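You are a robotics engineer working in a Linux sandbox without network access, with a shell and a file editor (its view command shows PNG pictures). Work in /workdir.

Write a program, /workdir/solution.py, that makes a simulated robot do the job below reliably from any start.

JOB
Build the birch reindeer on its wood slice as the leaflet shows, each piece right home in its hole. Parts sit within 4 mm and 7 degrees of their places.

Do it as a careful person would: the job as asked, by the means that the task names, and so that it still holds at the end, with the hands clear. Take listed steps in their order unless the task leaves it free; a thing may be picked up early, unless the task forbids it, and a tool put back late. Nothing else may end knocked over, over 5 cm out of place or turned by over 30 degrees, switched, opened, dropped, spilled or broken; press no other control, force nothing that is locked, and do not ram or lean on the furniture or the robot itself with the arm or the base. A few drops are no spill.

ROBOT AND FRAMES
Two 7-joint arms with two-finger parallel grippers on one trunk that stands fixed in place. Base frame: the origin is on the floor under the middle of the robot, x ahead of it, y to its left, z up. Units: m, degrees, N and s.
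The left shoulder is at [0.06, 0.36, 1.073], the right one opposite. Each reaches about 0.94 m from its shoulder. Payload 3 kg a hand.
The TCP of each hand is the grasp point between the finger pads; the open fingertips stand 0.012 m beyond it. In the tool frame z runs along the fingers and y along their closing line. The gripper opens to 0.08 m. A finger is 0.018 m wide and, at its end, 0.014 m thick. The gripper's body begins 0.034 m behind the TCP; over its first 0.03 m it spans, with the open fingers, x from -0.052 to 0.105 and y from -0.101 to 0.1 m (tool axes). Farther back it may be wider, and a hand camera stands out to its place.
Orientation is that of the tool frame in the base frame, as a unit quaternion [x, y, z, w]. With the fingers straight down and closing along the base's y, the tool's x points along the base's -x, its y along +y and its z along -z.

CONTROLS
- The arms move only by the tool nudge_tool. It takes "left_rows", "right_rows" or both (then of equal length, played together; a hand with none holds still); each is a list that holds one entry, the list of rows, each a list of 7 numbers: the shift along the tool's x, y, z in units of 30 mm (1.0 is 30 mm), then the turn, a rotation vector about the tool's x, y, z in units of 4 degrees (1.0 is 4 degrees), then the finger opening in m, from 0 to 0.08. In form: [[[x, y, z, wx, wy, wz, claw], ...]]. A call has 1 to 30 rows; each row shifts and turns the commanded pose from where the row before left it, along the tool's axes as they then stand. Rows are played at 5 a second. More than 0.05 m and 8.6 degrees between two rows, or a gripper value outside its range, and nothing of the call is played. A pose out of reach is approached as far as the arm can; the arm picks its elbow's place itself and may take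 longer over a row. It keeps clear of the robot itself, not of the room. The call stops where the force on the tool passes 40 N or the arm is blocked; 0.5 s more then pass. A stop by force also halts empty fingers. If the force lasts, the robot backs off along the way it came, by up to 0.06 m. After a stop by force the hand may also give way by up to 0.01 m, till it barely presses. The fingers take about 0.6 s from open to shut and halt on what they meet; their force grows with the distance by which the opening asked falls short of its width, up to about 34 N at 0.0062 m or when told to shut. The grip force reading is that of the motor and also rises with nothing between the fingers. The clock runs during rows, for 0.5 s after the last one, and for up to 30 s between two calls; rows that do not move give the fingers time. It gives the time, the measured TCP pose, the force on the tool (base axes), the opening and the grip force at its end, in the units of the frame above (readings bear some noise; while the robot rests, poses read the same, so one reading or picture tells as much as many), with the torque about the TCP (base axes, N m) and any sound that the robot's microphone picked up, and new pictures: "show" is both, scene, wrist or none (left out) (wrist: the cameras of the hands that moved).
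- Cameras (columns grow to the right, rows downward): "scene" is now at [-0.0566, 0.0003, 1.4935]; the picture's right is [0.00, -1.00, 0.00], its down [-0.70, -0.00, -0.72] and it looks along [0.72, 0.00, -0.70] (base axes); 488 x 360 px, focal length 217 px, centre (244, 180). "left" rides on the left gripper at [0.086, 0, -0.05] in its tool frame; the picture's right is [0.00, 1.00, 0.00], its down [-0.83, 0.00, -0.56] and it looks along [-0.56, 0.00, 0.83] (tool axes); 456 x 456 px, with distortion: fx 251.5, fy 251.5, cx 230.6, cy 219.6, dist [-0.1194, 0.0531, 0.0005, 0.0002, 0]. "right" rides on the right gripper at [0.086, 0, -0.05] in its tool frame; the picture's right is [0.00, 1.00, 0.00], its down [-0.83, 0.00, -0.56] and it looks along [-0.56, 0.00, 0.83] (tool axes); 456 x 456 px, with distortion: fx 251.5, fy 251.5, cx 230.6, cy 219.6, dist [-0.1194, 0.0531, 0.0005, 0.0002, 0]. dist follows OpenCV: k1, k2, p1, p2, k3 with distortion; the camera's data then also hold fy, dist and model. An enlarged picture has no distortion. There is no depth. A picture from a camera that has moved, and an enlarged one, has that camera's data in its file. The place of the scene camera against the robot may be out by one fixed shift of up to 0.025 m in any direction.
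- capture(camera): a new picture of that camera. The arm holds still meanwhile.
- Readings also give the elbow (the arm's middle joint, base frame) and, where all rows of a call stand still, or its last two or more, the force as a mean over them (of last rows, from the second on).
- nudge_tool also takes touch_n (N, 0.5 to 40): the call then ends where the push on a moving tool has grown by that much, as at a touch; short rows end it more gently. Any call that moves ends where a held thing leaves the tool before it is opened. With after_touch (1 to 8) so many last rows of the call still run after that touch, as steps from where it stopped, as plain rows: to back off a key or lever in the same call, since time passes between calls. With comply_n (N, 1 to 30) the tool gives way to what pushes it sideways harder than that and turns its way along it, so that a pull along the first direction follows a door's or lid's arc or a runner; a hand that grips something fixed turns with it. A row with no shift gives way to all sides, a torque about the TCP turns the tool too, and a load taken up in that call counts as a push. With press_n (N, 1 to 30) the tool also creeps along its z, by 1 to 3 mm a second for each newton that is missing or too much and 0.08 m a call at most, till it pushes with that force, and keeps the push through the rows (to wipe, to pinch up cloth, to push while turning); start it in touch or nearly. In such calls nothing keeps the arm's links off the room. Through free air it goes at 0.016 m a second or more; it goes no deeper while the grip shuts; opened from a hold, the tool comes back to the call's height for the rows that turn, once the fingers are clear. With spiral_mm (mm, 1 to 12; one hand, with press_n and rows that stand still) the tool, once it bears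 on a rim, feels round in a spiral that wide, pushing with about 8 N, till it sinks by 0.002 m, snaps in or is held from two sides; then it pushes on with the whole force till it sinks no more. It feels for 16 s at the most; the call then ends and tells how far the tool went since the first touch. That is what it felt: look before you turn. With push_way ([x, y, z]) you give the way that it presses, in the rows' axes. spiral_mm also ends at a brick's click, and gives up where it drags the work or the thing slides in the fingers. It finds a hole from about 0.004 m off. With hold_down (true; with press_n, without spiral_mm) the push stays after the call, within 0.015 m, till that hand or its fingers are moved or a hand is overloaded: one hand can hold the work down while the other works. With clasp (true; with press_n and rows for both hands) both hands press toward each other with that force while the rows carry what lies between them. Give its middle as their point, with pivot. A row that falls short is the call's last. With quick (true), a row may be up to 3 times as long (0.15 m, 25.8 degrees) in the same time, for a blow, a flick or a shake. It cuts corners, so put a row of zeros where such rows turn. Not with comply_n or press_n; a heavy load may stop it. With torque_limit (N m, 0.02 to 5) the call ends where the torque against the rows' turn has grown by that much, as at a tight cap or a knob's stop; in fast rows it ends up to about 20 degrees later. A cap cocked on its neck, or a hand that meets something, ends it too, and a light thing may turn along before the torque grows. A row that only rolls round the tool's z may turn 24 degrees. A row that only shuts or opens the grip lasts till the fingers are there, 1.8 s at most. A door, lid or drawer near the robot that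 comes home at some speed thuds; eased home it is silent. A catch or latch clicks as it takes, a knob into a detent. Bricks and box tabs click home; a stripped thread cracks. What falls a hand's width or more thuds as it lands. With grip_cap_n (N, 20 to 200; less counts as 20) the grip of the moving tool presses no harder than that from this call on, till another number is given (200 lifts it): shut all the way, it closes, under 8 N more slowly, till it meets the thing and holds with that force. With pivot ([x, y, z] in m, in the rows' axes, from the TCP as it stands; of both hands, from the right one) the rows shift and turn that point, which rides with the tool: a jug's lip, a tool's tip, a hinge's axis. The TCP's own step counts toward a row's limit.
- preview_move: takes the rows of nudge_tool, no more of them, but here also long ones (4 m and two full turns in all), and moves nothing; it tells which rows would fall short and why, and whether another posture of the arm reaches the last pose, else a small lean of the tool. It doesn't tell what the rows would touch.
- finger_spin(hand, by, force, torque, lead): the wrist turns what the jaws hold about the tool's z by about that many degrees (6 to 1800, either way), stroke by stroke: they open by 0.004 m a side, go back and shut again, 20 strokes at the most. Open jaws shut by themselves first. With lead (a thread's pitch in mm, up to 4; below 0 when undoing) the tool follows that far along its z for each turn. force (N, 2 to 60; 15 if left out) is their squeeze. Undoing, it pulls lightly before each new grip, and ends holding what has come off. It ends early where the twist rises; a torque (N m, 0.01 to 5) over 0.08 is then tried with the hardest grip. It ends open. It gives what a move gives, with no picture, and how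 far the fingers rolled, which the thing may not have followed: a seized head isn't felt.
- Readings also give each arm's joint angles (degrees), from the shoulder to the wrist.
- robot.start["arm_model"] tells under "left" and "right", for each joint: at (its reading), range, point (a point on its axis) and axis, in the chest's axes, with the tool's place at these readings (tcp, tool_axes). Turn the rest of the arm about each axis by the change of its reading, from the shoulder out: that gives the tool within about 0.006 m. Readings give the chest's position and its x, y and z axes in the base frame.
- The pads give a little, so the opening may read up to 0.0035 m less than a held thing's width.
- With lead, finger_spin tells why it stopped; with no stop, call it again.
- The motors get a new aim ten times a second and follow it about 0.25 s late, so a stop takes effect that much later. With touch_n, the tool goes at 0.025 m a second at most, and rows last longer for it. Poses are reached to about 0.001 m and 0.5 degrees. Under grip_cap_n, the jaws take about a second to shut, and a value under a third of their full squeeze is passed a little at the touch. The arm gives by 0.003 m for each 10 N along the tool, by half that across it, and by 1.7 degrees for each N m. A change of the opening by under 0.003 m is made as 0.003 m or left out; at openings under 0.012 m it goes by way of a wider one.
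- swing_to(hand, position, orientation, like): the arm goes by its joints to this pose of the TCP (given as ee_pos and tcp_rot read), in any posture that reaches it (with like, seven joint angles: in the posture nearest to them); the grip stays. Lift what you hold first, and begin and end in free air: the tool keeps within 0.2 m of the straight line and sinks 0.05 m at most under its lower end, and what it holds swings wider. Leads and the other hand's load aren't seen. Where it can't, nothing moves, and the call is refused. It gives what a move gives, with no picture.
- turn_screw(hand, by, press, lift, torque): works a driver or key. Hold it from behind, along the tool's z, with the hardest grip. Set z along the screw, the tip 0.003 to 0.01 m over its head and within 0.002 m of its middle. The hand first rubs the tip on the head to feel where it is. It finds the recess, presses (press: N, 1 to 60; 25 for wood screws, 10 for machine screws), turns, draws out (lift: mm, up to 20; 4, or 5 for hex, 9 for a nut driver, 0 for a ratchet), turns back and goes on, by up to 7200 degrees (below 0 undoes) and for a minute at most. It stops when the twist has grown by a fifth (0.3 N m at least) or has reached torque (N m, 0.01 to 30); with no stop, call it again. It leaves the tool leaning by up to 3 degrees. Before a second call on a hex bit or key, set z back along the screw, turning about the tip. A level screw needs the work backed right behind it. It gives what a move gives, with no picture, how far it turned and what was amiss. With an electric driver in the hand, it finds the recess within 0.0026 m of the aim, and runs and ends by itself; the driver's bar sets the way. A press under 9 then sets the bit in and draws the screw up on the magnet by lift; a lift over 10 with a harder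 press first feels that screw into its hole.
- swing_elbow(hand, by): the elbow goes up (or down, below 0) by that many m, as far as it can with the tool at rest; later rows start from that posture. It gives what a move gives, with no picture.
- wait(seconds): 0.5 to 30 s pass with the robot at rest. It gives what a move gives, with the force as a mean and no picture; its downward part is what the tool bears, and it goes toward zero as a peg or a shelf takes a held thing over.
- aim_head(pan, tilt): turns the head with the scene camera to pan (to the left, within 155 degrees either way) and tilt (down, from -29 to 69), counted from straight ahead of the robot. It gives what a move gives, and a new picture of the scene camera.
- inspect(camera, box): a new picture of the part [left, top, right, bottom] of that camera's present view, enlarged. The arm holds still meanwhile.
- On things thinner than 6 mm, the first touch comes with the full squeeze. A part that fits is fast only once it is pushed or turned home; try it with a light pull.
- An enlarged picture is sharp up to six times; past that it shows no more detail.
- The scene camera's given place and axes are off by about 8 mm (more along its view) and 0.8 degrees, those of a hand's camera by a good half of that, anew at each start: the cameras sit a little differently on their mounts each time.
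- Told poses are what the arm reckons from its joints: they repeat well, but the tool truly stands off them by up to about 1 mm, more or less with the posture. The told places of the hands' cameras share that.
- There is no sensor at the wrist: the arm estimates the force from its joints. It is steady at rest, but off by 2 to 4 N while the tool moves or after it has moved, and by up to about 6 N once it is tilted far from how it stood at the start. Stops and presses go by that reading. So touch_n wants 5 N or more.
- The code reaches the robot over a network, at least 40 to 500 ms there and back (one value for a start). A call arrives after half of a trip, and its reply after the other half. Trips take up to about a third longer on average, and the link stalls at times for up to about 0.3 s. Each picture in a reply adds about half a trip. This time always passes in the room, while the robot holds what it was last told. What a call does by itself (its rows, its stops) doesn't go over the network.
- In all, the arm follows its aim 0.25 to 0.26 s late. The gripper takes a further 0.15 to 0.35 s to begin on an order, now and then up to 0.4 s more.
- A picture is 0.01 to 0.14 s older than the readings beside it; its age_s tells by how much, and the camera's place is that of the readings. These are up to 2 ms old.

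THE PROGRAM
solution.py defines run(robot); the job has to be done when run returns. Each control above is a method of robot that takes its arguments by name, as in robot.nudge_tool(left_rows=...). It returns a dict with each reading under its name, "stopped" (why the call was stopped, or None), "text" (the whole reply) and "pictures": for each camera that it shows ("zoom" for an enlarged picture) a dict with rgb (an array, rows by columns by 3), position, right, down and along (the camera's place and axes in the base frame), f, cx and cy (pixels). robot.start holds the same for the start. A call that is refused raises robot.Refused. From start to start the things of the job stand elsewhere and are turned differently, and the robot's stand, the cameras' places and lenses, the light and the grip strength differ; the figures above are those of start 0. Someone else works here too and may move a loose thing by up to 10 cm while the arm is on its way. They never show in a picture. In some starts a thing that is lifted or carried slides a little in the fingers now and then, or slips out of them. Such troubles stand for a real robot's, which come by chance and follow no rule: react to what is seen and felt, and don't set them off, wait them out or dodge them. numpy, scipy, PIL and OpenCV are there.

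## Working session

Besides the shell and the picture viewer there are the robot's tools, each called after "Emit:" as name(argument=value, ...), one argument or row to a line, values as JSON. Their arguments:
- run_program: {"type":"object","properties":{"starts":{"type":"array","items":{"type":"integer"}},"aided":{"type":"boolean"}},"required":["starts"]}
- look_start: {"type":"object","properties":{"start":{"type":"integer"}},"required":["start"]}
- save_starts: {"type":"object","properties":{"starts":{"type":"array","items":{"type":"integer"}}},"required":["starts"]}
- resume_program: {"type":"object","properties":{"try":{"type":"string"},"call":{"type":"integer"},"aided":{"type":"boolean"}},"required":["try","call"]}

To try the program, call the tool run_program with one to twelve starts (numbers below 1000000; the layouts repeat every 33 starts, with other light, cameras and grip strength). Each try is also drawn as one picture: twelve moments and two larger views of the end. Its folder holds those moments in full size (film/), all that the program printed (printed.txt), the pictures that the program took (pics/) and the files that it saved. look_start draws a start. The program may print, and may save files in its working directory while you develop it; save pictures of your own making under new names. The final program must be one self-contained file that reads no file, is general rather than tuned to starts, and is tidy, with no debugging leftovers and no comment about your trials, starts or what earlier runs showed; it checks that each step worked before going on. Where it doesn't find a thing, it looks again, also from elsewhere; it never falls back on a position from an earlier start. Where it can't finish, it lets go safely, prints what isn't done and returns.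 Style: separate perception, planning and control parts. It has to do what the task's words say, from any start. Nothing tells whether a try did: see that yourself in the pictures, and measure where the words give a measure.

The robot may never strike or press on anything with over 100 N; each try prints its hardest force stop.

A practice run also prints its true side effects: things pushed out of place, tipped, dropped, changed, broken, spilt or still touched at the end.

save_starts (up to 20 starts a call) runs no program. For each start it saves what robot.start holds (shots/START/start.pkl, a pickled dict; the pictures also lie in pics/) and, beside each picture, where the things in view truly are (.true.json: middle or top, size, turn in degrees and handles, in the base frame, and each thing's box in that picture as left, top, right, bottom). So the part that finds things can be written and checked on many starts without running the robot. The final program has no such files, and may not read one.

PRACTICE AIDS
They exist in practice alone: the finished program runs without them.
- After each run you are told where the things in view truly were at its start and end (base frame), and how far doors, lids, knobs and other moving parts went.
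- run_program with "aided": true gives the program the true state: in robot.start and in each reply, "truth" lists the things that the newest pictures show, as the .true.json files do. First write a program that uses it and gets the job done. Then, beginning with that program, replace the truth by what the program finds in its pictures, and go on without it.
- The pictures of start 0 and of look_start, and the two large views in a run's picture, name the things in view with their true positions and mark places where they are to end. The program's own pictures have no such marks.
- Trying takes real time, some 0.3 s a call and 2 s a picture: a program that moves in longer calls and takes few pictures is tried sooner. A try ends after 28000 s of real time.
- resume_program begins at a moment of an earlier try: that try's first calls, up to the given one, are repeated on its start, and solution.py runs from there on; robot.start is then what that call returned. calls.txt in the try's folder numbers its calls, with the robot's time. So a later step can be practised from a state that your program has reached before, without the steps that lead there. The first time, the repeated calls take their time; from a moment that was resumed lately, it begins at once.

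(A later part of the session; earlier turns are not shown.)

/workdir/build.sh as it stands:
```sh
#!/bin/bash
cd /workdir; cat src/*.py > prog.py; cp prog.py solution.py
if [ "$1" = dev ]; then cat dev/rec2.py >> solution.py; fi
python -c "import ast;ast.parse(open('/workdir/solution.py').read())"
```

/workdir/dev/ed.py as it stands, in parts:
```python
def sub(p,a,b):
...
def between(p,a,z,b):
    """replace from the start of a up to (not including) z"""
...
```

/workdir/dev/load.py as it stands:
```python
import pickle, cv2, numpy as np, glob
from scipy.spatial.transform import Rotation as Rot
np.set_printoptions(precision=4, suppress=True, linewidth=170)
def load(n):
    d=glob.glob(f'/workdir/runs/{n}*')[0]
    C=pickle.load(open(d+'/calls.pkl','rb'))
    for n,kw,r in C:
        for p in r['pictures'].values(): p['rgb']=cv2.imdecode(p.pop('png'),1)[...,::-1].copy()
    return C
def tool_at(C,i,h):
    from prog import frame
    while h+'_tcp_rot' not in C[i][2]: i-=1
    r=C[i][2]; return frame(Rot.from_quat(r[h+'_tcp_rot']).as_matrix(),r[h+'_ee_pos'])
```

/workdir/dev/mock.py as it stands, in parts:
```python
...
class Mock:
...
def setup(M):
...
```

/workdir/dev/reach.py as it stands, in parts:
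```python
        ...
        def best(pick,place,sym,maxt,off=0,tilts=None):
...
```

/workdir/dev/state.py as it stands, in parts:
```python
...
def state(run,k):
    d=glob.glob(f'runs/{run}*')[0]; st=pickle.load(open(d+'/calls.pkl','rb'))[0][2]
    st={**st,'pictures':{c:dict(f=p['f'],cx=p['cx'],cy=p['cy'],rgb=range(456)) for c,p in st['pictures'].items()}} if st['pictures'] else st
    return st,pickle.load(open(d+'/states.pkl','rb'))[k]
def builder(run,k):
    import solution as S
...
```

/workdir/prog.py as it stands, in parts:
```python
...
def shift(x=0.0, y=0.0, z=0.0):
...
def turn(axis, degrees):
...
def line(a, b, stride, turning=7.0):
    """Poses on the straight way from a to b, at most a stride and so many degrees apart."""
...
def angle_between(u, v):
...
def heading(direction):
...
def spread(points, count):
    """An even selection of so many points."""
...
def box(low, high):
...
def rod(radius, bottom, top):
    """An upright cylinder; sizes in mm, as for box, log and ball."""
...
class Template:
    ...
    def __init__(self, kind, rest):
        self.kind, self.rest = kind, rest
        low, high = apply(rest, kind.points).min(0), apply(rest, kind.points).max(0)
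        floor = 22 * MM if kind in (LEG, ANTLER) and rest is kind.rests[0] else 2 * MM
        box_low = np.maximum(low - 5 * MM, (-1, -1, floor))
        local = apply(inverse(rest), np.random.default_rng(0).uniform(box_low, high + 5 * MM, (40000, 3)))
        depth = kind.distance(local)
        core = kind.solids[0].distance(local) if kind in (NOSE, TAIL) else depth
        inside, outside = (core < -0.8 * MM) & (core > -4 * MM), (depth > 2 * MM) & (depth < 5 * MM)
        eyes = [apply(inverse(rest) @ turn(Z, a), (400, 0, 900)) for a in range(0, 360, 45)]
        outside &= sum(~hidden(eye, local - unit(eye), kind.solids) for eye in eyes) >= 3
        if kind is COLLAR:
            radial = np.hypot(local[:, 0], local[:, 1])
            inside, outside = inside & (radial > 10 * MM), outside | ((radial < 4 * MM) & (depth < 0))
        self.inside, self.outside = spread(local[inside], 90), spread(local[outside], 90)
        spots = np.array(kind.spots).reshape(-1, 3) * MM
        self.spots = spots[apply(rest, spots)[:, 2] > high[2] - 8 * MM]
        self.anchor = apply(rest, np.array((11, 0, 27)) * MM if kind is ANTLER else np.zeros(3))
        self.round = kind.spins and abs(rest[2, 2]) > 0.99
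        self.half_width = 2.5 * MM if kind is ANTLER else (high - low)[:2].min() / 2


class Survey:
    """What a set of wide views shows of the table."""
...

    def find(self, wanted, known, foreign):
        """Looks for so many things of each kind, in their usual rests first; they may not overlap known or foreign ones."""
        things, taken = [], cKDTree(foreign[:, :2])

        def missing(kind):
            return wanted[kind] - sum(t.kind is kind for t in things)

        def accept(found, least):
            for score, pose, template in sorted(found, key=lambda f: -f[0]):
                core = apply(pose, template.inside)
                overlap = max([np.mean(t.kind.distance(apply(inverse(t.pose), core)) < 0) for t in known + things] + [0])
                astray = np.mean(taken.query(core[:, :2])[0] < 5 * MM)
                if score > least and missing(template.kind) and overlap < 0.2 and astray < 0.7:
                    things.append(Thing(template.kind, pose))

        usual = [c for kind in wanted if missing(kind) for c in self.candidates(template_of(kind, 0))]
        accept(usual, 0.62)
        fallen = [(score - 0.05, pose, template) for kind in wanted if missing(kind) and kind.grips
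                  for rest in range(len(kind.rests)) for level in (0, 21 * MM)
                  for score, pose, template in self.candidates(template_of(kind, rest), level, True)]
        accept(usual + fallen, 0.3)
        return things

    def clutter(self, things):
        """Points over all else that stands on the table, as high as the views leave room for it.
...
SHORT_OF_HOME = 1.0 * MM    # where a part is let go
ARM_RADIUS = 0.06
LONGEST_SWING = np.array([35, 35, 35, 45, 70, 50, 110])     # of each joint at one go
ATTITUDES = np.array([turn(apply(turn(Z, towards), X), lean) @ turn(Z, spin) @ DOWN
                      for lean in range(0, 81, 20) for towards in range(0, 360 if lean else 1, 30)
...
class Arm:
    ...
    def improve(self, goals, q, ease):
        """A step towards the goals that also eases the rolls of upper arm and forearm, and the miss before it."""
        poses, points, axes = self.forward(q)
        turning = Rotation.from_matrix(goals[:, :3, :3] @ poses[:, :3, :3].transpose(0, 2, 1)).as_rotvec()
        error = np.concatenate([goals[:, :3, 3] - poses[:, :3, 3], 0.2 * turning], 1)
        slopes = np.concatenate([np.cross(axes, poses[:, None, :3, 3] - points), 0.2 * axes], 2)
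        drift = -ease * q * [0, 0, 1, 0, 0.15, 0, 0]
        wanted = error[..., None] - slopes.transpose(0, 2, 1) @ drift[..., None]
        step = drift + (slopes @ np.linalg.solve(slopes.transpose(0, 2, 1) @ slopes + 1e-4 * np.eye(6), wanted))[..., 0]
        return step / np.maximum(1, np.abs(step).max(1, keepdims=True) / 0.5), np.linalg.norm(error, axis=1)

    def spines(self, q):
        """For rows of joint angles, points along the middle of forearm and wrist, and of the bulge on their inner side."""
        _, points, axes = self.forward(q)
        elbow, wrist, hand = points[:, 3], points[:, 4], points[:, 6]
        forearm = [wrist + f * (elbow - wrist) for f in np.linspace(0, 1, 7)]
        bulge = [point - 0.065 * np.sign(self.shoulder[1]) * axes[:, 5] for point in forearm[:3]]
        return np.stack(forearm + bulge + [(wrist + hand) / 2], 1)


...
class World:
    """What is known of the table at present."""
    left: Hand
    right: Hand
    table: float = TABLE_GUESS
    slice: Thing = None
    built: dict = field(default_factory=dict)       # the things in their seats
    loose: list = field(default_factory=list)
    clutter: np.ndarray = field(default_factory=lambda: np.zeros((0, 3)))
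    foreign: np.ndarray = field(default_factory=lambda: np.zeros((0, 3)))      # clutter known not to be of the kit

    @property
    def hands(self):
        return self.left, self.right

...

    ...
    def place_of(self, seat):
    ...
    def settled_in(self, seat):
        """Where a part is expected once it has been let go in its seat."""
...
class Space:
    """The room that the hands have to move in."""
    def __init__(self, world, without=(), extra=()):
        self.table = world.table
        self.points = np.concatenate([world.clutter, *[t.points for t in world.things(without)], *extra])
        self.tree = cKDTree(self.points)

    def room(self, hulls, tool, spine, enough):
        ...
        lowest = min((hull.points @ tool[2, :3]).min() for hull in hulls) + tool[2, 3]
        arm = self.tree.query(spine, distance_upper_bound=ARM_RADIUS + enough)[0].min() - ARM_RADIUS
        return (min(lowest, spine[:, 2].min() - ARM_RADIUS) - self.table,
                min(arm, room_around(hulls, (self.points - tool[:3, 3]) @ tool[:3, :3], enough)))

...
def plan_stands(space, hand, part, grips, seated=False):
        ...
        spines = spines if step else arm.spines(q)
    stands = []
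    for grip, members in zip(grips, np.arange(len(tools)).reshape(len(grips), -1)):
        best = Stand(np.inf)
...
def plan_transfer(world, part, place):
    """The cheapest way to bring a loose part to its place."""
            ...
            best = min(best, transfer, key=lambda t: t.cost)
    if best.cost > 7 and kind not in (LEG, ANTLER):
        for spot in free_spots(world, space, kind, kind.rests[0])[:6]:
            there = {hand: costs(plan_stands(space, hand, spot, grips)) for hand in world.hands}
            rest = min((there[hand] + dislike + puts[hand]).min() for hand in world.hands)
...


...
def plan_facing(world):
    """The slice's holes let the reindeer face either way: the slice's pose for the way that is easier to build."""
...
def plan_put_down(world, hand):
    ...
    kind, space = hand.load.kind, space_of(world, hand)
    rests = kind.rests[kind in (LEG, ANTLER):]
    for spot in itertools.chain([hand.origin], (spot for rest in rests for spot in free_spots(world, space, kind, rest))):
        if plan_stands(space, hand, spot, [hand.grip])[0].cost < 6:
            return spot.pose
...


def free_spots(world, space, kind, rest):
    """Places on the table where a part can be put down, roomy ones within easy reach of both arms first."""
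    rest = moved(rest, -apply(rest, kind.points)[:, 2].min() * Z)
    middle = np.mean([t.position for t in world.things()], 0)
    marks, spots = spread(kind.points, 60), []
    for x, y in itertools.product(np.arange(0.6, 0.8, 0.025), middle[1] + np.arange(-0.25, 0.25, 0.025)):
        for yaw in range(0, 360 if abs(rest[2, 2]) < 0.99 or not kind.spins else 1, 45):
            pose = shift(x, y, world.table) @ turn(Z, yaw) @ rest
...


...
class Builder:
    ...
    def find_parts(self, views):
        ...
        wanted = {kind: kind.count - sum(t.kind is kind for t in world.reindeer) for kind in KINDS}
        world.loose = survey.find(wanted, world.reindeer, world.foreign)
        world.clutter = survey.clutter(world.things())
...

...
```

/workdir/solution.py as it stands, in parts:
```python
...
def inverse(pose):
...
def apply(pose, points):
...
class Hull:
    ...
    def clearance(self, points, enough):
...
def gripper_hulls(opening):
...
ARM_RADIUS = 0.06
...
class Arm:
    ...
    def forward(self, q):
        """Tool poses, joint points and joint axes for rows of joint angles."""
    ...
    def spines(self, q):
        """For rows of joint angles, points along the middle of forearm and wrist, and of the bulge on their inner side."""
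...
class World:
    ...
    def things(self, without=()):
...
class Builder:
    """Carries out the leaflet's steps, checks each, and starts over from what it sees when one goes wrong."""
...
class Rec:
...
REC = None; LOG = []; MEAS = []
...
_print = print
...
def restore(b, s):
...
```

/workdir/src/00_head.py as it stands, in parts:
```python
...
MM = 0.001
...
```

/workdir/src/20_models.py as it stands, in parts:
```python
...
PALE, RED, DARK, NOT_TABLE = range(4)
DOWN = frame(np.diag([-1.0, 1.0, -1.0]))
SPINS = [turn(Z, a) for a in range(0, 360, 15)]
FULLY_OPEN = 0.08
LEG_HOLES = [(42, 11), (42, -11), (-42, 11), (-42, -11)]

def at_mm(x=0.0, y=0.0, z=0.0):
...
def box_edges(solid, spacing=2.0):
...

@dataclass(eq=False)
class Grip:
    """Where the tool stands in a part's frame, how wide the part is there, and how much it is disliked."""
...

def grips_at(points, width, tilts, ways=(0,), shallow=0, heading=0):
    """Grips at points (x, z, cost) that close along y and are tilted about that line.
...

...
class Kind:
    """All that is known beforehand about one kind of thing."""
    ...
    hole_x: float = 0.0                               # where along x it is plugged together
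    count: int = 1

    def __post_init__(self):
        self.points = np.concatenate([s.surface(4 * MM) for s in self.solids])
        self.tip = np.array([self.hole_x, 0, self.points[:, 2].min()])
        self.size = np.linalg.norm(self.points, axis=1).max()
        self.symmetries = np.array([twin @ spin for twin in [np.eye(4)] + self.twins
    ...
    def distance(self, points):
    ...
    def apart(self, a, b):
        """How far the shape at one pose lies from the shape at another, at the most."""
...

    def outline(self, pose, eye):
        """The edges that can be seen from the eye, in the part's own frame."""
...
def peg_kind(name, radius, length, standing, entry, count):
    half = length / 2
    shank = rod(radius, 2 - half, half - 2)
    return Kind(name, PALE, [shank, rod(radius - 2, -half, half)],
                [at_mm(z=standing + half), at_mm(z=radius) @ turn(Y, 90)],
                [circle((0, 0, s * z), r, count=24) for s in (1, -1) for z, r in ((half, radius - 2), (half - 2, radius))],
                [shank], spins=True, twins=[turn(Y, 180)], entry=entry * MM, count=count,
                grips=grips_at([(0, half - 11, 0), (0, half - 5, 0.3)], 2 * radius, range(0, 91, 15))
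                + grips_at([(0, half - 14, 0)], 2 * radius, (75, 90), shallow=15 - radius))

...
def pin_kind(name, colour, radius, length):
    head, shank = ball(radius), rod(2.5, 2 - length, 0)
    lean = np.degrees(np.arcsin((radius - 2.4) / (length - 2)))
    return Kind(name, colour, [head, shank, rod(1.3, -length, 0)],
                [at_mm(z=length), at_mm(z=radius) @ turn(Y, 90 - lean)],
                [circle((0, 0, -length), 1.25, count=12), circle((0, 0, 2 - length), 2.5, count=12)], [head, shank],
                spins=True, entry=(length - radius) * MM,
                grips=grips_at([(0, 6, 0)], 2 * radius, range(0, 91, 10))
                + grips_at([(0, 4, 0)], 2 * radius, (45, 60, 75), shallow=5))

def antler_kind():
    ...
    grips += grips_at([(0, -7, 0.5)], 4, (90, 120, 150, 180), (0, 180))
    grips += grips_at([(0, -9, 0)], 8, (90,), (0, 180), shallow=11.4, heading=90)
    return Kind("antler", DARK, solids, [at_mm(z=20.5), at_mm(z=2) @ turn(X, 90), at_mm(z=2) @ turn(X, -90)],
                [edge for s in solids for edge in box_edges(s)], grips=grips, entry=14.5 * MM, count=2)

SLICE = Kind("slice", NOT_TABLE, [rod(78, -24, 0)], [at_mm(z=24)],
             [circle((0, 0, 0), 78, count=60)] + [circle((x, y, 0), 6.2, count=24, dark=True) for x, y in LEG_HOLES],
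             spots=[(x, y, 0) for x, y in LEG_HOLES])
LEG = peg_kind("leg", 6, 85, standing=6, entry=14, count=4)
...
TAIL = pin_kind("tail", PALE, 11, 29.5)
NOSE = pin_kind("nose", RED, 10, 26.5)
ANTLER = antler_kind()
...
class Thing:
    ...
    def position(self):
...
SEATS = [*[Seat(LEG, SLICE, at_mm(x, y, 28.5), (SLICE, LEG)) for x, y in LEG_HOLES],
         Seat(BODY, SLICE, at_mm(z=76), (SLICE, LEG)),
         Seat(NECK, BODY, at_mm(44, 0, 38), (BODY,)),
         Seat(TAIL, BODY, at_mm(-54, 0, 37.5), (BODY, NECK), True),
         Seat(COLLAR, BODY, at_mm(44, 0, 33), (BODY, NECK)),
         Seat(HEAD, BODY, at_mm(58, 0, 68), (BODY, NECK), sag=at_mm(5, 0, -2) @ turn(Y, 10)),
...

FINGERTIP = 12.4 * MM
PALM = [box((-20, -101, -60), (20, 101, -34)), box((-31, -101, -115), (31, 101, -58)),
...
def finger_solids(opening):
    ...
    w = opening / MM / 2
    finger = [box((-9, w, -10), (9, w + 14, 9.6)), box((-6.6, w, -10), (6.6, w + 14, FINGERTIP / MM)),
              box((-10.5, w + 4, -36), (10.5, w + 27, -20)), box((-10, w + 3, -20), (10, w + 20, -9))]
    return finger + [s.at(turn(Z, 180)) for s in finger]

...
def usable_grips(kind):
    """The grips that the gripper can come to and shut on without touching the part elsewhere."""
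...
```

```bash
cd /workdir && cut -c1-170 runs/024_start53/log.txt | grep -v "leg"; python dev/vmeas.py 024_start53 400 1 4 7 8 2>&1 | tail -1
```

```text
   0.0 -- S0 call 0 fetch nose
   0.0 plan_fetch nose right 1.3 tilt 30 grip [0. 0. 6.]  
1001.6 measure #0 nose STANDING x2 sup 0.80 n96 d [-0.  -0.4 -0.3] [-0.  0. -0.] 
1009.2 home_in miss [0.61 0.36 0.53] 0.11 
1010.7 take width 18.4 
1012.8 -- S1 call 18 put_in nose
1012.8 plan_peek [-26.   -11.98  -1.39] tilt 65 
1029.4 measure #1 head WOBBLE x1 sup 0.80 n157 d [ 0.5 -3.9 -1. ] [ 4.5  0.1 -6.8] 
1029.4 measure #2 head ? x1 sup 0.93 n125 d [-1.4 -0.1  0.5] [ 0.3  0.5 -0. ] 
1029.4 measure #3 nose LOAD x2 sup 0.66 n113 d [ 0.6  0.2 -0.8] [-0.1  0.1 -0.1] 
1029.4 line_up eye-tip [-174.  194.   75.] arm err [ 0.1 -1.4 -0.3] load [0.38 0.11 5.26] 
1038.3 plan_peek [-27.08  -8.65  -3.39] tilt 66 
1049.7 measure #4 head WOBBLE x1 sup 0.89 n144 d [ 0.  -0.3 -0.1] [ 0.5 -0.2 -0.2] 
1049.7 measure #5 head ? x1 sup 0.94 n106 d [-1.5  0.2  0.3] [-0.6  0.2 -0.1] 
1049.7 measure #6 nose LOAD x2 sup 0.70 n112 d [ 0.1 -0.1 -0.1] [-0.1  0.1 -0.1] 
1049.7 line_up eye-tip [-173.  193.   75.] arm err [-0.5 -1.4 -0.4] load [0.36 0.05 5.14] 
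1058.9 home_in miss [-0.38  0.03  0.6 ] 0.19 
1060.8 glide at [1.3 6.1 0.3] lag [ 0.5 -0.2 -0.8] F [0.2, 2.0, 0.7] w 18.4 
1060.8 measure #7 head WOBBLE x1 sup 0.86 n147 d [ 0.7  0.  -0.5] [-0.4 -0.1 -0.3] 
1060.8 measure #8 head ? x1 sup 0.96 n109 d [-2.  -0.   0.4] [-0.4  0.2 -0.1] 
1060.8 measure #9 nose LOAD x2 sup 0.70 n48 d [ 0.5  0.  -0.4] [-0. -0.  0.] 
1060.8 line_up eye-tip [-201.  178.   72.] arm err [-0.2 -2.  -0.5] load [0.1  0.13 4.52] 
1060.8 has_entered True [ 0.17  0.19 -4.35] 
1064.4 glide at [ 2.  11.6  1.5] lag [ 0.1 -0.  -0.2] F [1.2, 1.8, -0.3] w 18.4 
1066.3 glide at [ 3.4 17.2  1.3] lag [ 0.4  0.2 -1. ] F [2.0, 1.0, 1.2] w 18.4 
1067.4 slide_in True 
1072.0 measure #10 nose SEATED x2 sup 0.74 n65 d [ 0.3  0.2 -2.5] [0. 0. 0.] 
1072.0 check nose proud -2.5 twist 0.0 
1072.0 >> The nose is in.
1072.0 -- S2 call 54 approve
1083.3 plan_review [array([-0.22, -0.08,  0.29]), array([ 0.11, -0.12,  0.35])] (2.8s)
1092.4 measure #11 slice GUIDE x1 sup 0.65 n288 d [-1.   0.4 -0. ] [0.4 0.3 0.2] 
1102.5 measure #12 slice GUIDE x1 sup 0.76 n176 d [ 1.2 -0.  -0.3] [ 0.1 -0.2  0. ] 
1102.5 measure #17 body SEATED x2 sup 0.78 n232 d [0.1 0.  0.2] [-0.  -0.3  0. ] 
1102.5 check body proud 1.0 twist 0.2 
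1102.5 measure #18 tail SEATED x2 sup 0.67 n96 d [ 0.3 -0.4  0.6] [-0. -0. -0.] 
1102.5 check tail proud 1.1 twist -0.0 
1102.5 measure #19 collar SEATED x2 sup 0.74 n96 d [ 1.2 -0.2  0.6] [ 1.4 -0.5  0. ] 
1102.5 check collar proud -0.1 twist -0.0 
1102.5 measure #20 head WOBBLE x2 sup 0.70 n369 d [-2.1  0.   1.4] [ 0.2  0.  -0.6] 
1102.5 check head proud 0.6 twist -8.6 
1102.5 measure #21 antler SEATED x2 sup 0.57 n456 d [-0.1 -0.3 -0.6] [0.4 0.3 0.4] 
1102.5 check antler proud -0.5 twist 0.2 
1102.5 measure #22 antler SEATED x2 sup 0.59 n446 d [-1.7  0.  -1.3] [-2.8 -1.  -1. ] 
1102.5 check antler proud -1.3 twist -1.0 
1102.5 measure #23 nose SEATED x2 sup 0.57 n74 d [ 1.1 -0.7  3.3] [-0.  0. -0.] 
1102.5 check nose proud 0.9 twist -0.0 
1102.5 -- S3 call 67 correct head
1121.8 measure #24 head ARMS x1 sup 0.92 n141 d [-0.1 -0.5 -0.3] [ 0.1  0.1 -0.1] 
1129.2 home_in miss [-0.53  0.01 -0.03] 0.22 
1131.2 take width 38.4 
1141.2 plan_review [array([ 0.16, -0.18,  0.29]), array([-0.19, -0.12,  0.3 ])] (2.6s)
1155.7 measure #25 slice GUIDE x1 sup 0.75 n297 d [ 0.3  0.1 -0.2] [ 0.1 -0.   0.3] 
1163.8 measure #26 slice GUIDE x1 sup 0.71 n297 d [-0.4 -1.1 -0.5] [-0.2  0.  -0.1] 
1163.8 measure #31 body SEATED x2 sup 0.88 n234 d [-0.   0.1 -0. ] [-0.2  0.1  0.2] 
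1163.8 check body proud 1.0 twist 0.4 
1163.8 measure #32 tail SEATED x2 sup 0.71 n96 d [-0.2 -0.5 -0.7] [-0. -0. -0.] 
1163.8 check tail proud 0.3 twist -0.0 
1163.8 measure #33 collar SEATED x2 sup 0.69 n112 d [0.2 0.1 0.2] [ 1.  -0.7 -0. ] 
1163.8 check collar proud 0.3 twist -0.0 
1163.8 measure #34 head WOBBLE x2 sup 0.65 n421 d [ 0.4 -0.5 -0.1] [-1.   0.6 -2.4] 
1163.8 check head proud 0.7 twist -2.5 
1163.8 measure #35 antler SEATED x2 sup 0.54 n490 d [-0.3 -0.1  0.1] [1.9 0.1 0.8] 
1163.8 check antler proud -0.4 twist 1.1 
1163.8 measure #36 antler SEATED x2 sup 0.51 n486 d [1.2 0.2 0.8] [-0.1  0.2 -0.4] 
1163.8 check antler proud -0.5 twist -1.4 
1163.8 measure #37 nose SEATED x2 sup 0.57 n90 d [-0.7 -0.7  0. ] [-0. -0. -0.] 
1163.8 check nose proud 0.9 twist -0.0 
1163.8 -- S4 call 94 correct head
1175.7 measure #38 head ARMS x1 sup 0.88 n143 d [-0.3 -0.1  0.1] [0.  0.  0.2] 
1182.9 home_in miss [0.42 0.28 0.88] 0.35 
1184.9 take width 38.4 
1199.2 plan_review [array([-0.22, -0.08,  0.29]), array([0.15, 0.03, 0.35])] (2.9s)
1209.3 measure #39 slice GUIDE x1 sup 0.67 n321 d [-0.5 -0.4 -0.1] [-0.1  0.2 -0. ] 
1220.2 measure #40 slice GUIDE x1 sup 0.59 n200 d [ 1.5  1.  -0. ] [ 0.  -0.4 -0.1] 
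1220.2 measure #45 body SEATED x2 sup 0.79 n232 d [-0.  -0.1 -0.1] [ 0.   0.2 -0.2] 
1220.2 check body proud 0.9 twist 0.2 
1220.2 measure #46 tail SEATED x2 sup 0.60 n96 d [0.  0.9 0.9] [-0. -0. -0.] 
1220.2 check tail proud 1.1 twist -0.0 
1220.2 measure #47 collar SEATED x2 sup 0.74 n117 d [-0.1 -0.1 -0.2] [ 1.  -0.2  0. ] 
1220.2 check collar proud 0.3 twist -0.0 
1220.2 measure #48 head WOBBLE x2 sup 0.77 n359 d [ 0.4  0.  -0.2] [0.2 0.6 0.3] 
1220.2 check head proud 0.8 twist 0.5 
1220.2 measure #49 antler SEATED x2 sup 0.59 n434 d [ 0.4 -0.  -0.1] [ 1.2 -0.7  0.6] 
1220.2 check antler proud -0.5 twist 1.6 
1220.2 measure #50 antler SEATED x2 sup 0.58 n486 d [-0.1 -0.1  0.4] [1.2 0.3 2.4] 
1220.2 check antler proud -0.2 twist 1.0 
1220.2 measure #51 nose SEATED x2 sup 0.70 n50 d [0.7 0.4 0.2] [0. 0. 0.] 
1220.2 check nose proud 1.1 twist -0.0 
1230.9 >> The reindeer is built, and every piece was seen in its place.
```

```bash
cd /workdir && cat > dev/near.py <<'E'
"""near.py run t0 t1 [mm]: closest passes of hands and forearms by what the program knew."""
import sys,glob; sys.path.insert(0,'dev'); sys.path.insert(0,'.')
import state, solution as S, numpy as np, pickle
from solution import *
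run=sys.argv[1]; t0,t1=map(float,sys.argv[2:4]); lim=float(sys.argv[4]) if len(sys.argv)>4 else 25
d=glob.glob(f'runs/{run}*')[0]; C=pickle.load(open(d+'/calls.pkl','rb')); ST=pickle.load(open(d+'/states.pkl','rb'))
st=C[0][2]
if 'arm_model' not in st or not st['pictures']: st=state.state(sys.argv[5],0)[0]
else: st=state.state(run,0)[0]
class R: start=st; Refused=Exception
S.RESUME=None; S.REC=S.Rec.__new__(S.Rec); S.REC.t=0; S.REC.calls=[]; b=S.Builder(R); w=b.world
Q={h:np.radians(C[0][2][h.name+'_joint angles']) for h in w.hands}; last=None
for i,(n,kw,r) in enumerate(C):
    if n not in('nudge_tool','swing_to'): continue
    s=[s for s in ST if s['call']<i]
    h=w.left if kw.get('left_rows') or kw.get('hand')=='left' else w.right
    q0=Q[h]; Q[h]=q1=np.radians(r[h.name+'_joint angles'])
    if not s or not t0<=r['t']<=t1: continue
    if s[-1] is not last: last=s[-1]; restore(b,last); things=[(t.kind.name,t.points) for t in w.things()]+[('clutter',w.clutter)]; trees=[cKDTree(p) for _,p in things]
    q=np.linspace(q0,q1,10); T=h.arm.forward(q)[0]; sp=h.arm.spines(q); best={}
    for (name,p),tree in zip(things,trees):
        a=tree.query(sp)[0]-ARM_RADIUS; k=np.unravel_index(a.argmin(),a.shape)
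        if a.min()*1e3<lim: best[f'arm{k[1]}-{name}@{k[0]}']=round(a.min()*1e3)
        for j,hull in enumerate(gripper_hulls(round(max(r[h.name+'_width'],0),3))):
            c=[hull.clearance(apply(inverse(t),p),0.05) for t in T]
            if min(c)*1e3<lim: best[f'{"FPC"[j]}-{name}@{np.argmin(c)}']=round(min(c)*1e3)
    S._print(i,r['t'],n[:5],h.name[0],np.round(r[h.name+'_ee_pos'],3),np.degrees(q1).round().astype(int),best)
E
python dev/near.py 024_start53 980 1030 35 020_start53
```

```text
Traceback (most recent call last):
  File "/workdir/dev/near.py", line 11, in <module>
    S.RESUME=None; S.REC=S.Rec.__new__(S.Rec); S.REC.t=0; S.REC.calls=[]; b=S.Builder(R); w=b.world
                                                                            ~~~~~~~~~^^^
  File "/workdir/solution.py", line 2204, in _i
    _init(b, robot)
    ~~~~~^^^^^^^^^^
  File "/workdir/solution.py", line 1661, in __init__
    self.rig = Rig(robot)
               ~~~^^^^^^^
  File "/workdir/solution.py", line 1556, in __init__
    picture = start["pictures"][name]
              ~~~~~~~~~~~~~~~~~^^^^^^
KeyError: 'left'
```

```bash
cd /workdir && python - <<'E'
import sys; sys.path.insert(0,'dev')
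from ed import *
sub('dev/near.py',"""if 'arm_model' not in st or not st['pictures']: st=state.state(sys.argv[5],0)[0]
else: st=state.state(run,0)[0]""","st=state.state(run,0)[0]")
sub('dev/state.py',"""    d=glob.glob(f'runs/{run}*')[0]; st=pickle.load(open(d+'/calls.pkl','rb'))[0][2]
""","""    d=glob.glob(f'runs/{run}*')[0]; st=pickle.load(open(d+'/calls.pkl','rb'))[0][2]
    for o in sorted(glob.glob('runs/*_'+d.split('_')[-1]+'/states.pkl')):
        if 'left' not in st['pictures'] or 'right' not in st['pictures']: st=pickle.load(open(o.replace('states','calls'),'rb'))[0][2]
""")
E
python dev/near.py 024_start53 980 1030 35
```

```text
1 983.4 swing l [0.71 0.37 1.07] [ -7  18   2  96  19  66 -86] {}
2 986.0 swing l [0.5  0.5  1.06] [-18 -14   0 136   0  58 -18] {}
3 987.8 nudge l [0.5  0.5  1.06] [-18 -14   0 136   0  58 -18] {}
4 989.2 nudge r [ 0.66 -0.03  1.01] [  51   28  -28   92   20   62 -159] {'F-antler@9': 22}
5 990.8 nudge r [ 0.66 -0.03  1.06] [  52   26  -30   88   19   68 -158] {'F-antler@0': 22}
6 992.9 swing r [ 0.81 -0.09  1.06] [  23   34   -1   79  -24   45 -129] {}
7 995.4 nudge r [ 0.81 -0.09  0.85] [  25   50   -5   82  -32   27 -117] {'arm10-head@9': 7, 'P-head@9': 23, 'arm10-antler@8': 12, 'P-antler@9': 24, 'arm7-antler@9': 8}
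9 998.0 nudge r [ 0.81 -0.09  0.98] [  24   39   -3   83  -27   37 -124] {'arm10-head@0': 7, 'P-head@0': 23, 'arm10-antler@1': 11, 'P-antler@0': 24, 'arm7-antler@0': 8}
10 999.4 swing r [ 0.79 -0.15  0.98] [  20   33   -3   93  -28   32 -126] {}
11 1001.6 nudge r [ 0.79 -0.15  0.82] [  22   49   -8   91  -34   18 -116] {'arm10-head@9': 29, 'P-head@9': 15, 'P-antler@6': 16}
13 1003.7 nudge r [ 0.79 -0.15  0.82] [  22   49   -8   90  -34   18 -116] {'arm10-head@0': 29, 'P-head@0': 15}
14 1006.8 nudge r [ 0.82 -0.15  0.78] [  20   58   -7   81  -34   18 -117] {'arm7-head@9': 26, 'P-head@0': 16, 'F-nose@9': 6, 'P-antler block@9': 33, 'F-clutter@9': 24, 'C-clutter@9': 22}
15 1008.1 nudge r [ 0.82 -0.15  0.77] [  20   59   -6   80  -33   19 -118] {'arm7-head@9': 26, 'P-head@0': 22, 'F-nose@0': 6, 'P-nose@9': 32, 'P-antler block@9': 28, 'F-clutter@9': 21, 'P-clutter@9': 31, 'C-clutter@9': 17}
16 1009.2 nudge r [ 0.82 -0.15  0.77] [  20   60   -6   79  -33   19 -118] {'arm7-head@9': 25, 'P-head@9': 22, 'F-nose@9': 5, 'P-nose@9': 29, 'P-antler block@9': 26, 'F-clutter@9': 19, 'P-clutter@9': 28, 'C-clutter@9': 15}
17 1010.7 nudge r [ 0.82 -0.15  0.77] [  20   60   -6   79  -33   19 -118] {'arm7-head@0': 25, 'P-head@0': 22, 'F-nose@0': -2, 'P-nose@0': 29, 'P-antler block@0': 26, 'F-clutter@0': 21, 'P-clutter@0': 28, 'C-clutter@0': 15}
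18 1012.8 nudge r [ 0.82 -0.15  0.8 ] [  19   56   -5   82  -33   20 -119] {'arm7-head@5': 24, 'P-head@0': 22, 'F-nose@1': -2, 'P-nose@0': 29, 'P-antler block@0': 26, 'F-clutter@0': 21, 'P-clutter@0': 28, 'C-clutter@0': 15}
19 1015.0 nudge r [ 0.82 -0.15  0.92] [  16   42   -1   86  -31   29 -124] {'arm7-head@0': 24, 'P-head@0': 30, 'F-clutter@0': 27, 'C-clutter@0': 30}
20 1017.4 swing r [ 0.71 -0.18  0.9 ] [  11   32    1  101   26   45 -129] {}
21 1019.8 swing r [ 0.65 -0.12  0.97] [   5   22    5  115   81   61 -132] {}
22 1021.9 nudge r [ 0.65 -0.12  0.9 ] [   4   30    6  114   84   60 -139] {'F-head@6': 32}
23 1025.1 swing l [0.58 0.27 1.02] [ -3  -2   7 131  31  50 -35] {}
24 1027.7 swing l [0.55 0.04 0.97] [ 24  10   4 127  61  40 -50] {}
25 1029.4 nudge l [0.55 0.04 0.97] [ 24  10   4 127  61  40 -50] {}
```

```bash
cd /workdir && cat dev/mock.py; ls dev
```

```text
"""Offline run of the whole program: ideal arms, perception replaced by the truth."""
import sys,time,pickle; sys.path.insert(0,'.'); sys.path.insert(0,'dev')
import numpy as np
import solution as S
from solution import *
from lay import truth
NAMES={'small birch slice':SLICE,'thin birch leg':LEG,'reindeer body':BODY,'thick birch neck':NECK,'red collar ring':COLLAR,'reindeer head':HEAD,'brown antler':ANTLER,'red nose':NOSE,'white pompom tail':TAIL,'antler block':ANTLER_BLOCK,'leg block':LEG_BLOCK}
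def true_things(tr):
    out=[]
    for t in tr:
        k=NAMES.get(t['name'])
        if k is None: continue
        P=shift(*t['centre'][:2],0.74)@turn(Z,t['yaw']+(0 if k is ANTLER else 180))@k.rests[0]
        if k is ANTLER: P=P@at_mm(-16.8)
        if not any(o.kind is k and np.linalg.norm(o.position-P[:3,3])<0.01 for o in out): out.append(Thing(k,P))
    return out
class Mock:
    class Refused(Exception): pass
    def __init__(s,n):
        s.start=pickle.load(open(f'shots/{n}/start.pkl','rb')); s.state={k:v for k,v in s.start.items() if k not in('pictures','truth')}; s.state.update(text='',stopped=None,t=0)
        s.things=true_things(truth(n)); chest=frame(np.array(s.start['chest axes']).T,s.start['chest position'])
        s.arm={h:Arm(s.start['arm_model'][h],chest) for h in('left','right')}; s.held={}
    def tool(s,h): return frame(Rotation.from_quat(s.state[h+'_tcp_rot']).as_matrix(),s.state[h+'_ee_pos'])
    def nudge_tool(s,**kw):
        h='left' if 'left_rows' in kw else 'right'; T=s.tool(h); q=np.radians(s.state[h+'_joint angles']); s.state['text']=''
        for r in kw[h+'_rows'][0]:
            st=np.r_[np.array(r[:3])*0.03,np.radians(np.array(r[3:6])*4)]
            if np.linalg.norm(st[:3])>0.05 or np.degrees(np.linalg.norm(st[3:]))>8.6: raise s.Refused('row too long')
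            T=twisted(T,st); s.state['t']+=0.2
        (q2,),(c,)=s.arm[h].solve([T],q)
        if not np.isfinite(c): (q2,),(c,)=s.arm[h].solve([T])
        if not np.isfinite(c): S.log('   !! mock: no IK at end of call',T[:3,3])
        s.state['t']+=0.7; s.state[h+'_joint angles']=np.degrees(q2); s.state[h+'_ee_pos']=T[:3,3]; s.state[h+'_tcp_rot']=Rotation.from_matrix(T[:3,:3]).as_quat()
        w=r[6]
        if w>0: s.held.pop(h,None); s.state[h+'_width']=w
        elif h not in s.held:
            t=min([t for t in s.things if t.kind.grips],key=lambda t:t.kind.distance(apply(inverse(t.pose),T[:3,3][None]+0.006*T[:3,2]))[0])
            g=min(usable_grips(t.kind),key=lambda g:min(gap(t.pose@y@g.pose,T)[0]*1e3+gap(t.pose@y@g.pose,T)[1] for y in t.kind.symmetries))
            s.held[h]=(t,inverse(T)@t.pose); s.state[h+'_width']=g.width-0.0015
        if h in s.held: s.held[h][0].pose=T@s.held[h][1]
        return dict(s.state)
    def inspect(s,camera,box):
        p=s.start['pictures'][camera]; z=456/(box[2]-box[0])
        return {**s.state,'pictures':{'zoom':dict(rgb=np.zeros((456,456,3),'u1'),f=p['f']*z,cx=(p['cx']-box[0])*z,cy=(p['cy']-box[1])*z)}}
def setup(M):
    def measure(finders,kind,guess,leeway):
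        n=sum(len(f.visible_edge(kind,guess)) for f in finders)
        if n<25: S.log('   ?? few samples',kind.name,n)
        return Sighting(guess,0.9,n)
    S.measure=measure; S.fit=lambda f,k,p,g,l:measure(f,k,p,l)
    S.Survey.__init__=lambda s,v,t:None
    S.Survey.find=lambda s,wanted,known,foreign:[Thing(t.kind,t.pose.copy()) for t in M.things if wanted.get(t.kind) and not any(k.kind is t.kind and np.linalg.norm(k.position-t.position)<0.005 for k in known)]
    far=max(t.points[:,0].max() for t in M.things); x=max(0.865,far+0.015)
    S.Survey.clutter=lambda s,th:np.array([(x+0.52*max(0,z-0.02),y,0.74+z) for y in np.arange(-0.25,0.3,0.006) for z in np.arange(0.01,0.27,0.01)])
    S.calibrate=lambda v,s:(CAMERA_MOUNT,s[0].pose,0)
if __name__=='__main__':
    for n in map(int,sys.argv[1:]):
        M=Mock(n); setup(M); S.LOG.clear(); S.REC=S.Rec(M); t0=time.time(); S._print=lambda *a:None
        try: S._run(S.REC)
        except Exception: S.print(traceback.format_exc()[-1200:])
        open(f'/tmp/mock{n}.txt','w').write('\n'.join(S.LOG))
        sys.stdout.write(f'== {n}: sim {S.REC.t:.0f}s cpu {time.time()-t0:.0f}s calls {len(S.REC.calls)} pics {S.REC.pics}\n'+''.join(l+'\n' for l in S.LOG if ('>>' in l and 'is in.' not in l) or '!!' in l or '??' in l)); sys.stdout.flush()
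ba0.py
col.py
e1.py
e10.py
e2.py
e3.py
e4.py
e5.py
e6.py
e7.py
e8.py
e9.py
ed.py
kin_dev.py
lib0.py
load.py
meas.py
meas_antler.py
meas_tab.py
mock.py
mounts.pkl
near.py
reach.py
rec.py
rec2.py
refit.py
shapes_dev.py
state.py
t1.py
t2.py
t3.py
tedge.py
thand.py
tplan.py
track.py
tsurvey.py
vmeas.py
vsurvey.py
vworld.py
```

```bash
cd /workdir && cat > /tmp/e.py <<'E'
import sys; sys.path.insert(0,'dev')
from ed import *
between('mod','def grips_at(','@dataclass(eq=False)\nclass Kind','''def grips_at(points, width, tilts, ways=(0,), heading=0):
    """Grips at points (x, z, cost) that close along y and are tilted about that line."""
    return [Grip(turn(Z, heading) @ at_mm(x, 0, z) @ turn(Y, sign * tilt) @ turn(Z, way) @ DOWN, width * MM, cost + 0.012 * tilt)
            for x, z, cost in points for tilt in tilts for sign in ((1, -1) if tilt % 180 else (1,)) for way in ways]


def grips_lying(rest, z, width, leans, headings=(0, 180)):
    """Grips with the fingertips just over the table, at a point on the axis of a part that has fallen into this rest."""
    point, grips = apply(rest, z * MM * Z), []
    for lean, towards in itertools.product(leans, headings):
        reach = (FINGER_CORNERS @ (abs(np.sin(np.radians(lean))), np.cos(np.radians(lean)))).max()
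        back = max(0.0, reach + 2.3 * MM - point[2]) / np.cos(np.radians(lean))
        tool = shift(*point) @ turn(Y, lean) @ turn(Z, towards) @ shift(z=back) @ DOWN
        grips.append(Grip(inverse(rest) @ tool, width * MM, 2.5 + abs(np.sin(np.radians(2 * towards)))))
    return grips


''')
sub('mod','LEG_HOLES = ','FINGER_CORNERS = np.array([(9, 9.6), (6.6, 12.4)]) * MM        # x and z of the fingertip\'s outline\nLEG_HOLES = ')
between('mod','FINGERTIP = 12.4','PALM = ','')
sub('mod','''    finger = [box((-9, w, -10), (9, w + 14, 9.6)), box((-6.6, w, -10), (6.6, w + 14, FINGERTIP / MM)),
              box((-10.5, w + 4, -36), (10.5, w + 27, -20)), box((-10, w + 3, -20), (10, w + 20, -9))]
''','''    finger = [*[box((-x, w, -10), (x, w + 14, z)) for x, z in FINGER_CORNERS / MM],
              box((-10.5, w + 4, -36), (10.5, w + 27, -20)), box((-10, w + 3, -20), (10, w + 20, -9))]
''')
sub('mod','''    count: int = 1

    def __post_init__(self):
''','''    count: int = 1
    propped: bool = False                             # in its usual rest it is in a block, or balanced on its tip

    def __post_init__(self):
        self.firm_rests = self.rests[self.propped:]
''')
sub('mod','''    shank = rod(radius, 2 - half, half - 2)
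    return Kind(name, PALE, [shank, rod(radius - 2, -half, half)],
                [at_mm(z=standing + half), at_mm(z=radius) @ turn(Y, 90)],
''','''    shank, lying = rod(radius, 2 - half, half - 2), at_mm(z=radius) @ turn(Y, 90)
    return Kind(name, PALE, [shank, rod(radius - 2, -half, half)], [at_mm(z=standing + half), lying],
''')
sub('mod','entry=entry * MM, count=count,\n','entry=entry * MM, count=count, propped=standing > 0,\n')
sub('mod','''+ grips_at([(0, half - 14, 0)], 2 * radius, (75, 90), shallow=15 - radius))''','''+ grips_lying(lying, half - 13, 2 * radius, (0, 15, 30, 45))
                + grips_lying(lying, 0, 2 * radius, (-20, 0, 20)))''')
sub('mod','''    lean = np.degrees(np.arcsin((radius - 2.4) / (length - 2)))
    return Kind(name, colour, [head, shank, rod(1.3, -length, 0)],
                [at_mm(z=length), at_mm(z=radius) @ turn(Y, 90 - lean)],
''','''    lying = at_mm(z=radius) @ turn(Y, np.degrees(np.arccos((radius - 2.4) / (length - 2))))
    return Kind(name, colour, [head, shank, rod(1.3, -length, 0)], [at_mm(z=length), lying],
''')
sub('mod','''entry=(length - radius) * MM,
''','''entry=(length - radius) * MM, propped=True,
''')
sub('mod','''+ grips_at([(0, 4, 0)], 2 * radius, (45, 60, 75), shallow=5))''','''+ grips_lying(lying, 3, 2 * radius, (-40, -20, 0, 15, 30, 45))
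                + grips_lying(lying, 2, 2 * radius, (-20, 0, 30), (30, 150, 210, 330)))''')
sub('mod','''    grips += grips_at([(0, -9, 0)], 8, (90,), (0, 180), shallow=11.4, heading=90)
    return Kind("antler", DARK, solids, [at_mm(z=20.5), at_mm(z=2) @ turn(X, 90), at_mm(z=2) @ turn(X, -90)],
                [edge for s in solids for edge in box_edges(s)], grips=grips, entry=14.5 * MM, count=2)''',
'''    lying = [at_mm(z=2) @ turn(Y, 90) @ turn(Z, side) for side in (90, -90)]
    grips += [grip for rest in lying for grip in grips_lying(rest, -8, 8, (-25, 0), skim=1.0)]
    return Kind("antler", DARK, solids, [at_mm(z=20.5), *lying], [edge for s in solids for edge in box_edges(s)],
                grips=grips, entry=14.5 * MM, count=2, propped=True)''')
sub('mod','headings=(0, 180)):\n    """Grips with the fingertips just over the table,','headings=(0, 180), skim=2.3):\n    """Grips with the fingertips skimming the table,')
sub('mod','reach + 2.3 * MM','reach + skim * MM')
sub('mod','''    def outline(self, pose, eye):''','''    def tidied(self, pose):
        """The same placing with its y level, for a kind that is the same all round."""
        return pose @ turn(Z, heading(pose[2, :2])) if self.spins and abs(pose[2, 2]) < 0.99 else pose

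    def at_rest(self, pose, table):
        """The rest on the table that is next to a pose; None if there is none near it."""
        for rest, twin in itertools.product(self.rests, self.symmetries[::len(SPINS) // 2 if self.spins else 1]):
            change = pose @ twin @ inverse(rest)
            if angle_between(change[:3, 2], Z) < 12 and abs(pose[2, 3] - table - rest[2, 3]) < 4 * MM:
                return shift(*pose[:2, 3], table) @ turn(Z, heading(change[:3, 0])) @ rest
        return None

    def outline(self, pose, eye):''')
sub('per','things.append(Thing(template.kind, pose))','things.append(Thing(template.kind, template.kind.tidied(pose)))')
sub('per','floor = 22 * MM if kind in (LEG, ANTLER) and rest is kind.rests[0] else 2 * MM','floor = 22 * MM if kind in (LEG, ANTLER) and rest is kind.rests[0] else 0.5 * MM')
# planning
sub('pla','''    if best.cost > 7 and kind not in (LEG, ANTLER):
        for spot in free_spots(world, space, kind, kind.rests[0])[:6]:
''','''    if best.cost > 8 and kind is not ANTLER:
        for spot in (spot for rest in kind.firm_rests for spot in free_spots(world, space, kind, rest)[:8]):
''')
sub('pla','''    rests = kind.rests[kind in (LEG, ANTLER):]
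    for spot in itertools.chain([hand.origin], (spot for rest in rests for spot in free_spots(world, space, kind, rest))):
''','''    spots = (spot for rest in kind.firm_rests + kind.rests[:kind in (TAIL, NOSE)] for spot in free_spots(world, space, kind, rest))
    for spot in itertools.chain([] if kind in (TAIL, NOSE) else [hand.origin], spots):
''')
sub('pla','''    middle = np.mean([t.position for t in world.things()], 0)
    marks, spots = spread(kind.points, 60), []
    for x, y in itertools.product(np.arange(0.6, 0.8, 0.025), middle[1] + np.arange(-0.25, 0.25, 0.025)):
''','''    across, marks, spots = [t.position[1] for t in world.things()], spread(kind.points, 60), []
    for x, y in itertools.product(np.arange(0.6, 0.8, 0.025), np.arange(min(across), max(across), 0.025)):
''')
sub('pla','''bulge = [point - 0.065 * np.sign(self.shoulder[1]) * axes[:, 5] for point in forearm[:3]]
        return np.stack(forearm + bulge + [(wrist + hand) / 2], 1)''','''bulge = [point - 0.065 * np.sign(self.shoulder[1]) * axes[:, 5] for point in forearm[:3]]
        return np.stack(forearm + bulge + [(wrist + hand) / 2, hand - 0.03 * poses[:, :3, 2]], 1)''')
sub('pla','''        _, points, axes = self.forward(q)
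        elbow,''','''        poses, points, axes = self.forward(q)
        elbow,''')
sub('pla','''        arm = self.tree.query(spine, distance_upper_bound=ARM_RADIUS + enough)[0].min() - ARM_RADIUS
''','''        berth = ARM_RADIUS + ARM_MARGIN
        arm = self.tree.query(spine, distance_upper_bound=berth + enough)[0].min() - berth
''')
sub('pla','ARM_RADIUS = 0.06\n','ARM_RADIUS = 0.06\nARM_MARGIN = 0.015          # its shape and its posture are known less well than the hand\'s\n')
# shunned and refuted
sub('pla','''# clutter known not to be of the kit
''','''# clutter known not to be of the kit
    refuted: list = field(default_factory=list)     # things that a close look did not find where a wide one had
    shunned: list = field(default_factory=list)     # tool poses at which something went wrong
''')
sub('pla','''        self.table = world.table
        self.points''','''        self.table, self.shunned = world.table, world.shunned
        self.points''')
sub('pla','''    stands = []
    for grip, members''','''    for failed in space.shunned:
        strain += 2 * (np.abs((tools - failed)[:, :3] * (1, 1, 1, 10)).max((1, 2)) < 0.15)
    stands = []
    for grip, members''')
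sub('per','def find(self, wanted, known, foreign):','def find(self, wanted, known, foreign, refuted=()):')
sub('per','''they may not overlap known or foreign ones."""''','''they may not overlap known or foreign
        ones, and what is like a refuted one counts for less."""''')
sub('per','''        def accept(found, least):
            for score, pose, template in sorted(found, key=lambda f: -f[0]):
''','''        def discounted(score, pose, template):
            doubts = sum(t.kind is template.kind and t.kind.apart(t.pose, pose) < 12 * MM for t in refuted)
            return score * 0.7 ** doubts, pose, template

        def accept(found, least):
            for score, pose, template in sorted(itertools.starmap(discounted, found), key=lambda f: -f[0]):
''')
sub('job','world.loose = survey.find(wanted, world.reindeer, world.foreign)','world.loose = survey.find(wanted, world.reindeer, world.foreign, world.refuted)')
E
python /tmp/e.py && ./build.sh dev && cat > dev/cover.py <<'E'
"""cover.py kind n: how often a fallen part can be brought to its place."""
import sys,os; sys.path.insert(0,'.'); sys.path.insert(0,'dev')
from mock import *
def world(n):
    M=Mock(n); setup(M); S.REC=S.Rec(M); b=S.Builder(S.REC); w=b.world
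    w.slice=next(t for t in M.things if t.kind is SLICE); w.loose=[t for t in M.things if t.kind is not SLICE]; w.clutter=S.Survey.clutter(None,None)
    f=f'/tmp/facing{n}.pkl'
    if not os.path.exists(f): pickle.dump(plan_facing(w),open(f,'wb'))
    w.slice.pose=pickle.load(open(f,'rb')); return w
def case(n,seat,rest,rng):
    w=world(n)
    for s in SEATS[:SEATS.index(seat)]:
        w.built[s]=w.settled_in(s); p=next((t for t in w.loose if t.kind is s.kind),None)
        if p: w.loose.remove(p)
    part=next((t for t in w.loose if t.kind is seat.kind),None)
    if part is None: return None
    w.loose=[t for t in w.loose if t.kind is not seat.kind]+[t for t in w.loose if t.kind is seat.kind][1:]
    sp=Space(w)
    while True:
        xy=part.position[:2]+rng.normal(size=2)*0.05
        t=Thing(seat.kind,shift(*xy,0.74)@turn(Z,rng.uniform(0,360))@seat.kind.rests[rest])
        if sp.tree.query(t.points)[0].min()>3*MM and min(o.kind.distance(apply(inverse(o.pose),t.points)).min() for o in w.things())>0 and 0.52<xy[0]<0.86: return w,t,sp.tree.query(t.points)[0].min()
if __name__=='__main__':
    for spec in sys.argv[2:]:
        si,rest=map(int,spec.split(':')); seat=SEATS[si]; rng=np.random.default_rng(si); out=[]; t0=time.time()
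        for k in range(int(sys.argv[1])):
            c=case((k*7+si)%33,seat,rest,rng)
            if c is None: continue
            w,t,room=c; tr=plan_transfer(w,t,w.place_of(seat))
            out.append(f"{tr.cost:.0f}{'P'*len(tr.passes)}{'S'*(tr.stopover is not None)}" if np.isfinite(tr.cost) else f'NONE[{k}:{room*1e3:.0f}mm x{t.position[0]:.2f}]')
        sys.stdout.write(f'{seat.kind.name} {spec} grips {len(usable_grips(seat.kind))} {time.time()-t0:.0f}s '+' '.join(out)+'\n'); sys.stdout.flush()
E
export OMP_NUM_THREADS=1; (timeout 560 python dev/cover.py 20 0:1 3:1 5:1 6:1 7:1 > /tmp/c1.txt 2>&1 &) ; timeout 560 python dev/cover.py 20 11:1 9:1 10:2 8:1 4:1 > /tmp/c2.txt 2>&1; sleep 5; cat /tmp/c1.txt /tmp/c2.txt
```

```text
leg 0:1 grips 40 174s NONE[0:16mm x0.83] 4 7 4 4 5 6 4 4 4 NONE[10:21mm x0.85] 4 4 4 5 5 4 4 5 4
leg 3:1 grips 40 190s 16S 4 13S 8 4 13S 14S 6 7 5 5 6 5 14S 4 5 5 5
neck 5:1 grips 40 67s 4 4 NONE[2:10mm x0.72] 4 4 NONE[5:30mm x0.79] 4 5 4 4 4 4 5 4 4 7 4 4 NONE[18:32mm x0.82] 7
tail 6:1 grips 31 55s 4 NONE[1:11mm x0.86] NONE[2:20mm x0.83] NONE[3:38mm x0.86] 4 NONE[5:7mm x0.72] 4 7 NONE[8:44mm x0.82] 4 6 5 NONE[12:42mm x0.76] 4 NONE[14:6mm x0.71] NONE[15:34mm x0.82] 5 NONE[17:20mm x0.82] 14S 5
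collar 7:1 grips 11 24s 3 6 4 3 3 5 3 3 4 3 3 4 3 3 4 11S 7 6 NONE[18:40mm x0.81] 11S
nose 11:1 grips 31 312s 4 4 4 NONE[3:29mm x0.76] NONE[4:21mm x0.80] 4 NONE[6:13mm x0.84] 4 4 NONE[9:58mm x0.73] NONE[10:20mm x0.84] 5 NONE[12:63mm x0.84] 4 NONE[14:51mm x0.80] 12S 4 4 NONE[18:27mm x0.85] NONE[19:25mm x0.79]
antler 9:1 grips 138 5s NONE[0:38mm x0.70] 11P 10P 22PP NONE[4:26mm x0.80] 11P 10P NONE[7:6mm x0.71] NONE[8:8mm x0.68] 10P NONE[10:16mm x0.86] NONE[11:9mm x0.67] 14P NONE[13:9mm x0.69] 14P 10P 20PP NONE[17:15mm x0.83] NONE[18:30mm x0.81] 10P
antler 10:2 grips 138 29s 12P 10P 10P 12P 12P 11P 11P 12P 12P 11P 10P 10P 14P NONE[13:11mm x0.67] 10P 10P 10P 10P NONE[18:3mm x0.74] 11P
head 8:1 grips 202 178s 10P 10P 10P 10P 10P 10P 10P NONE[7:21mm x0.80] 10P 10P 10P 10P 10P 12P 10P 10P 10P 10P 11P 14P
```

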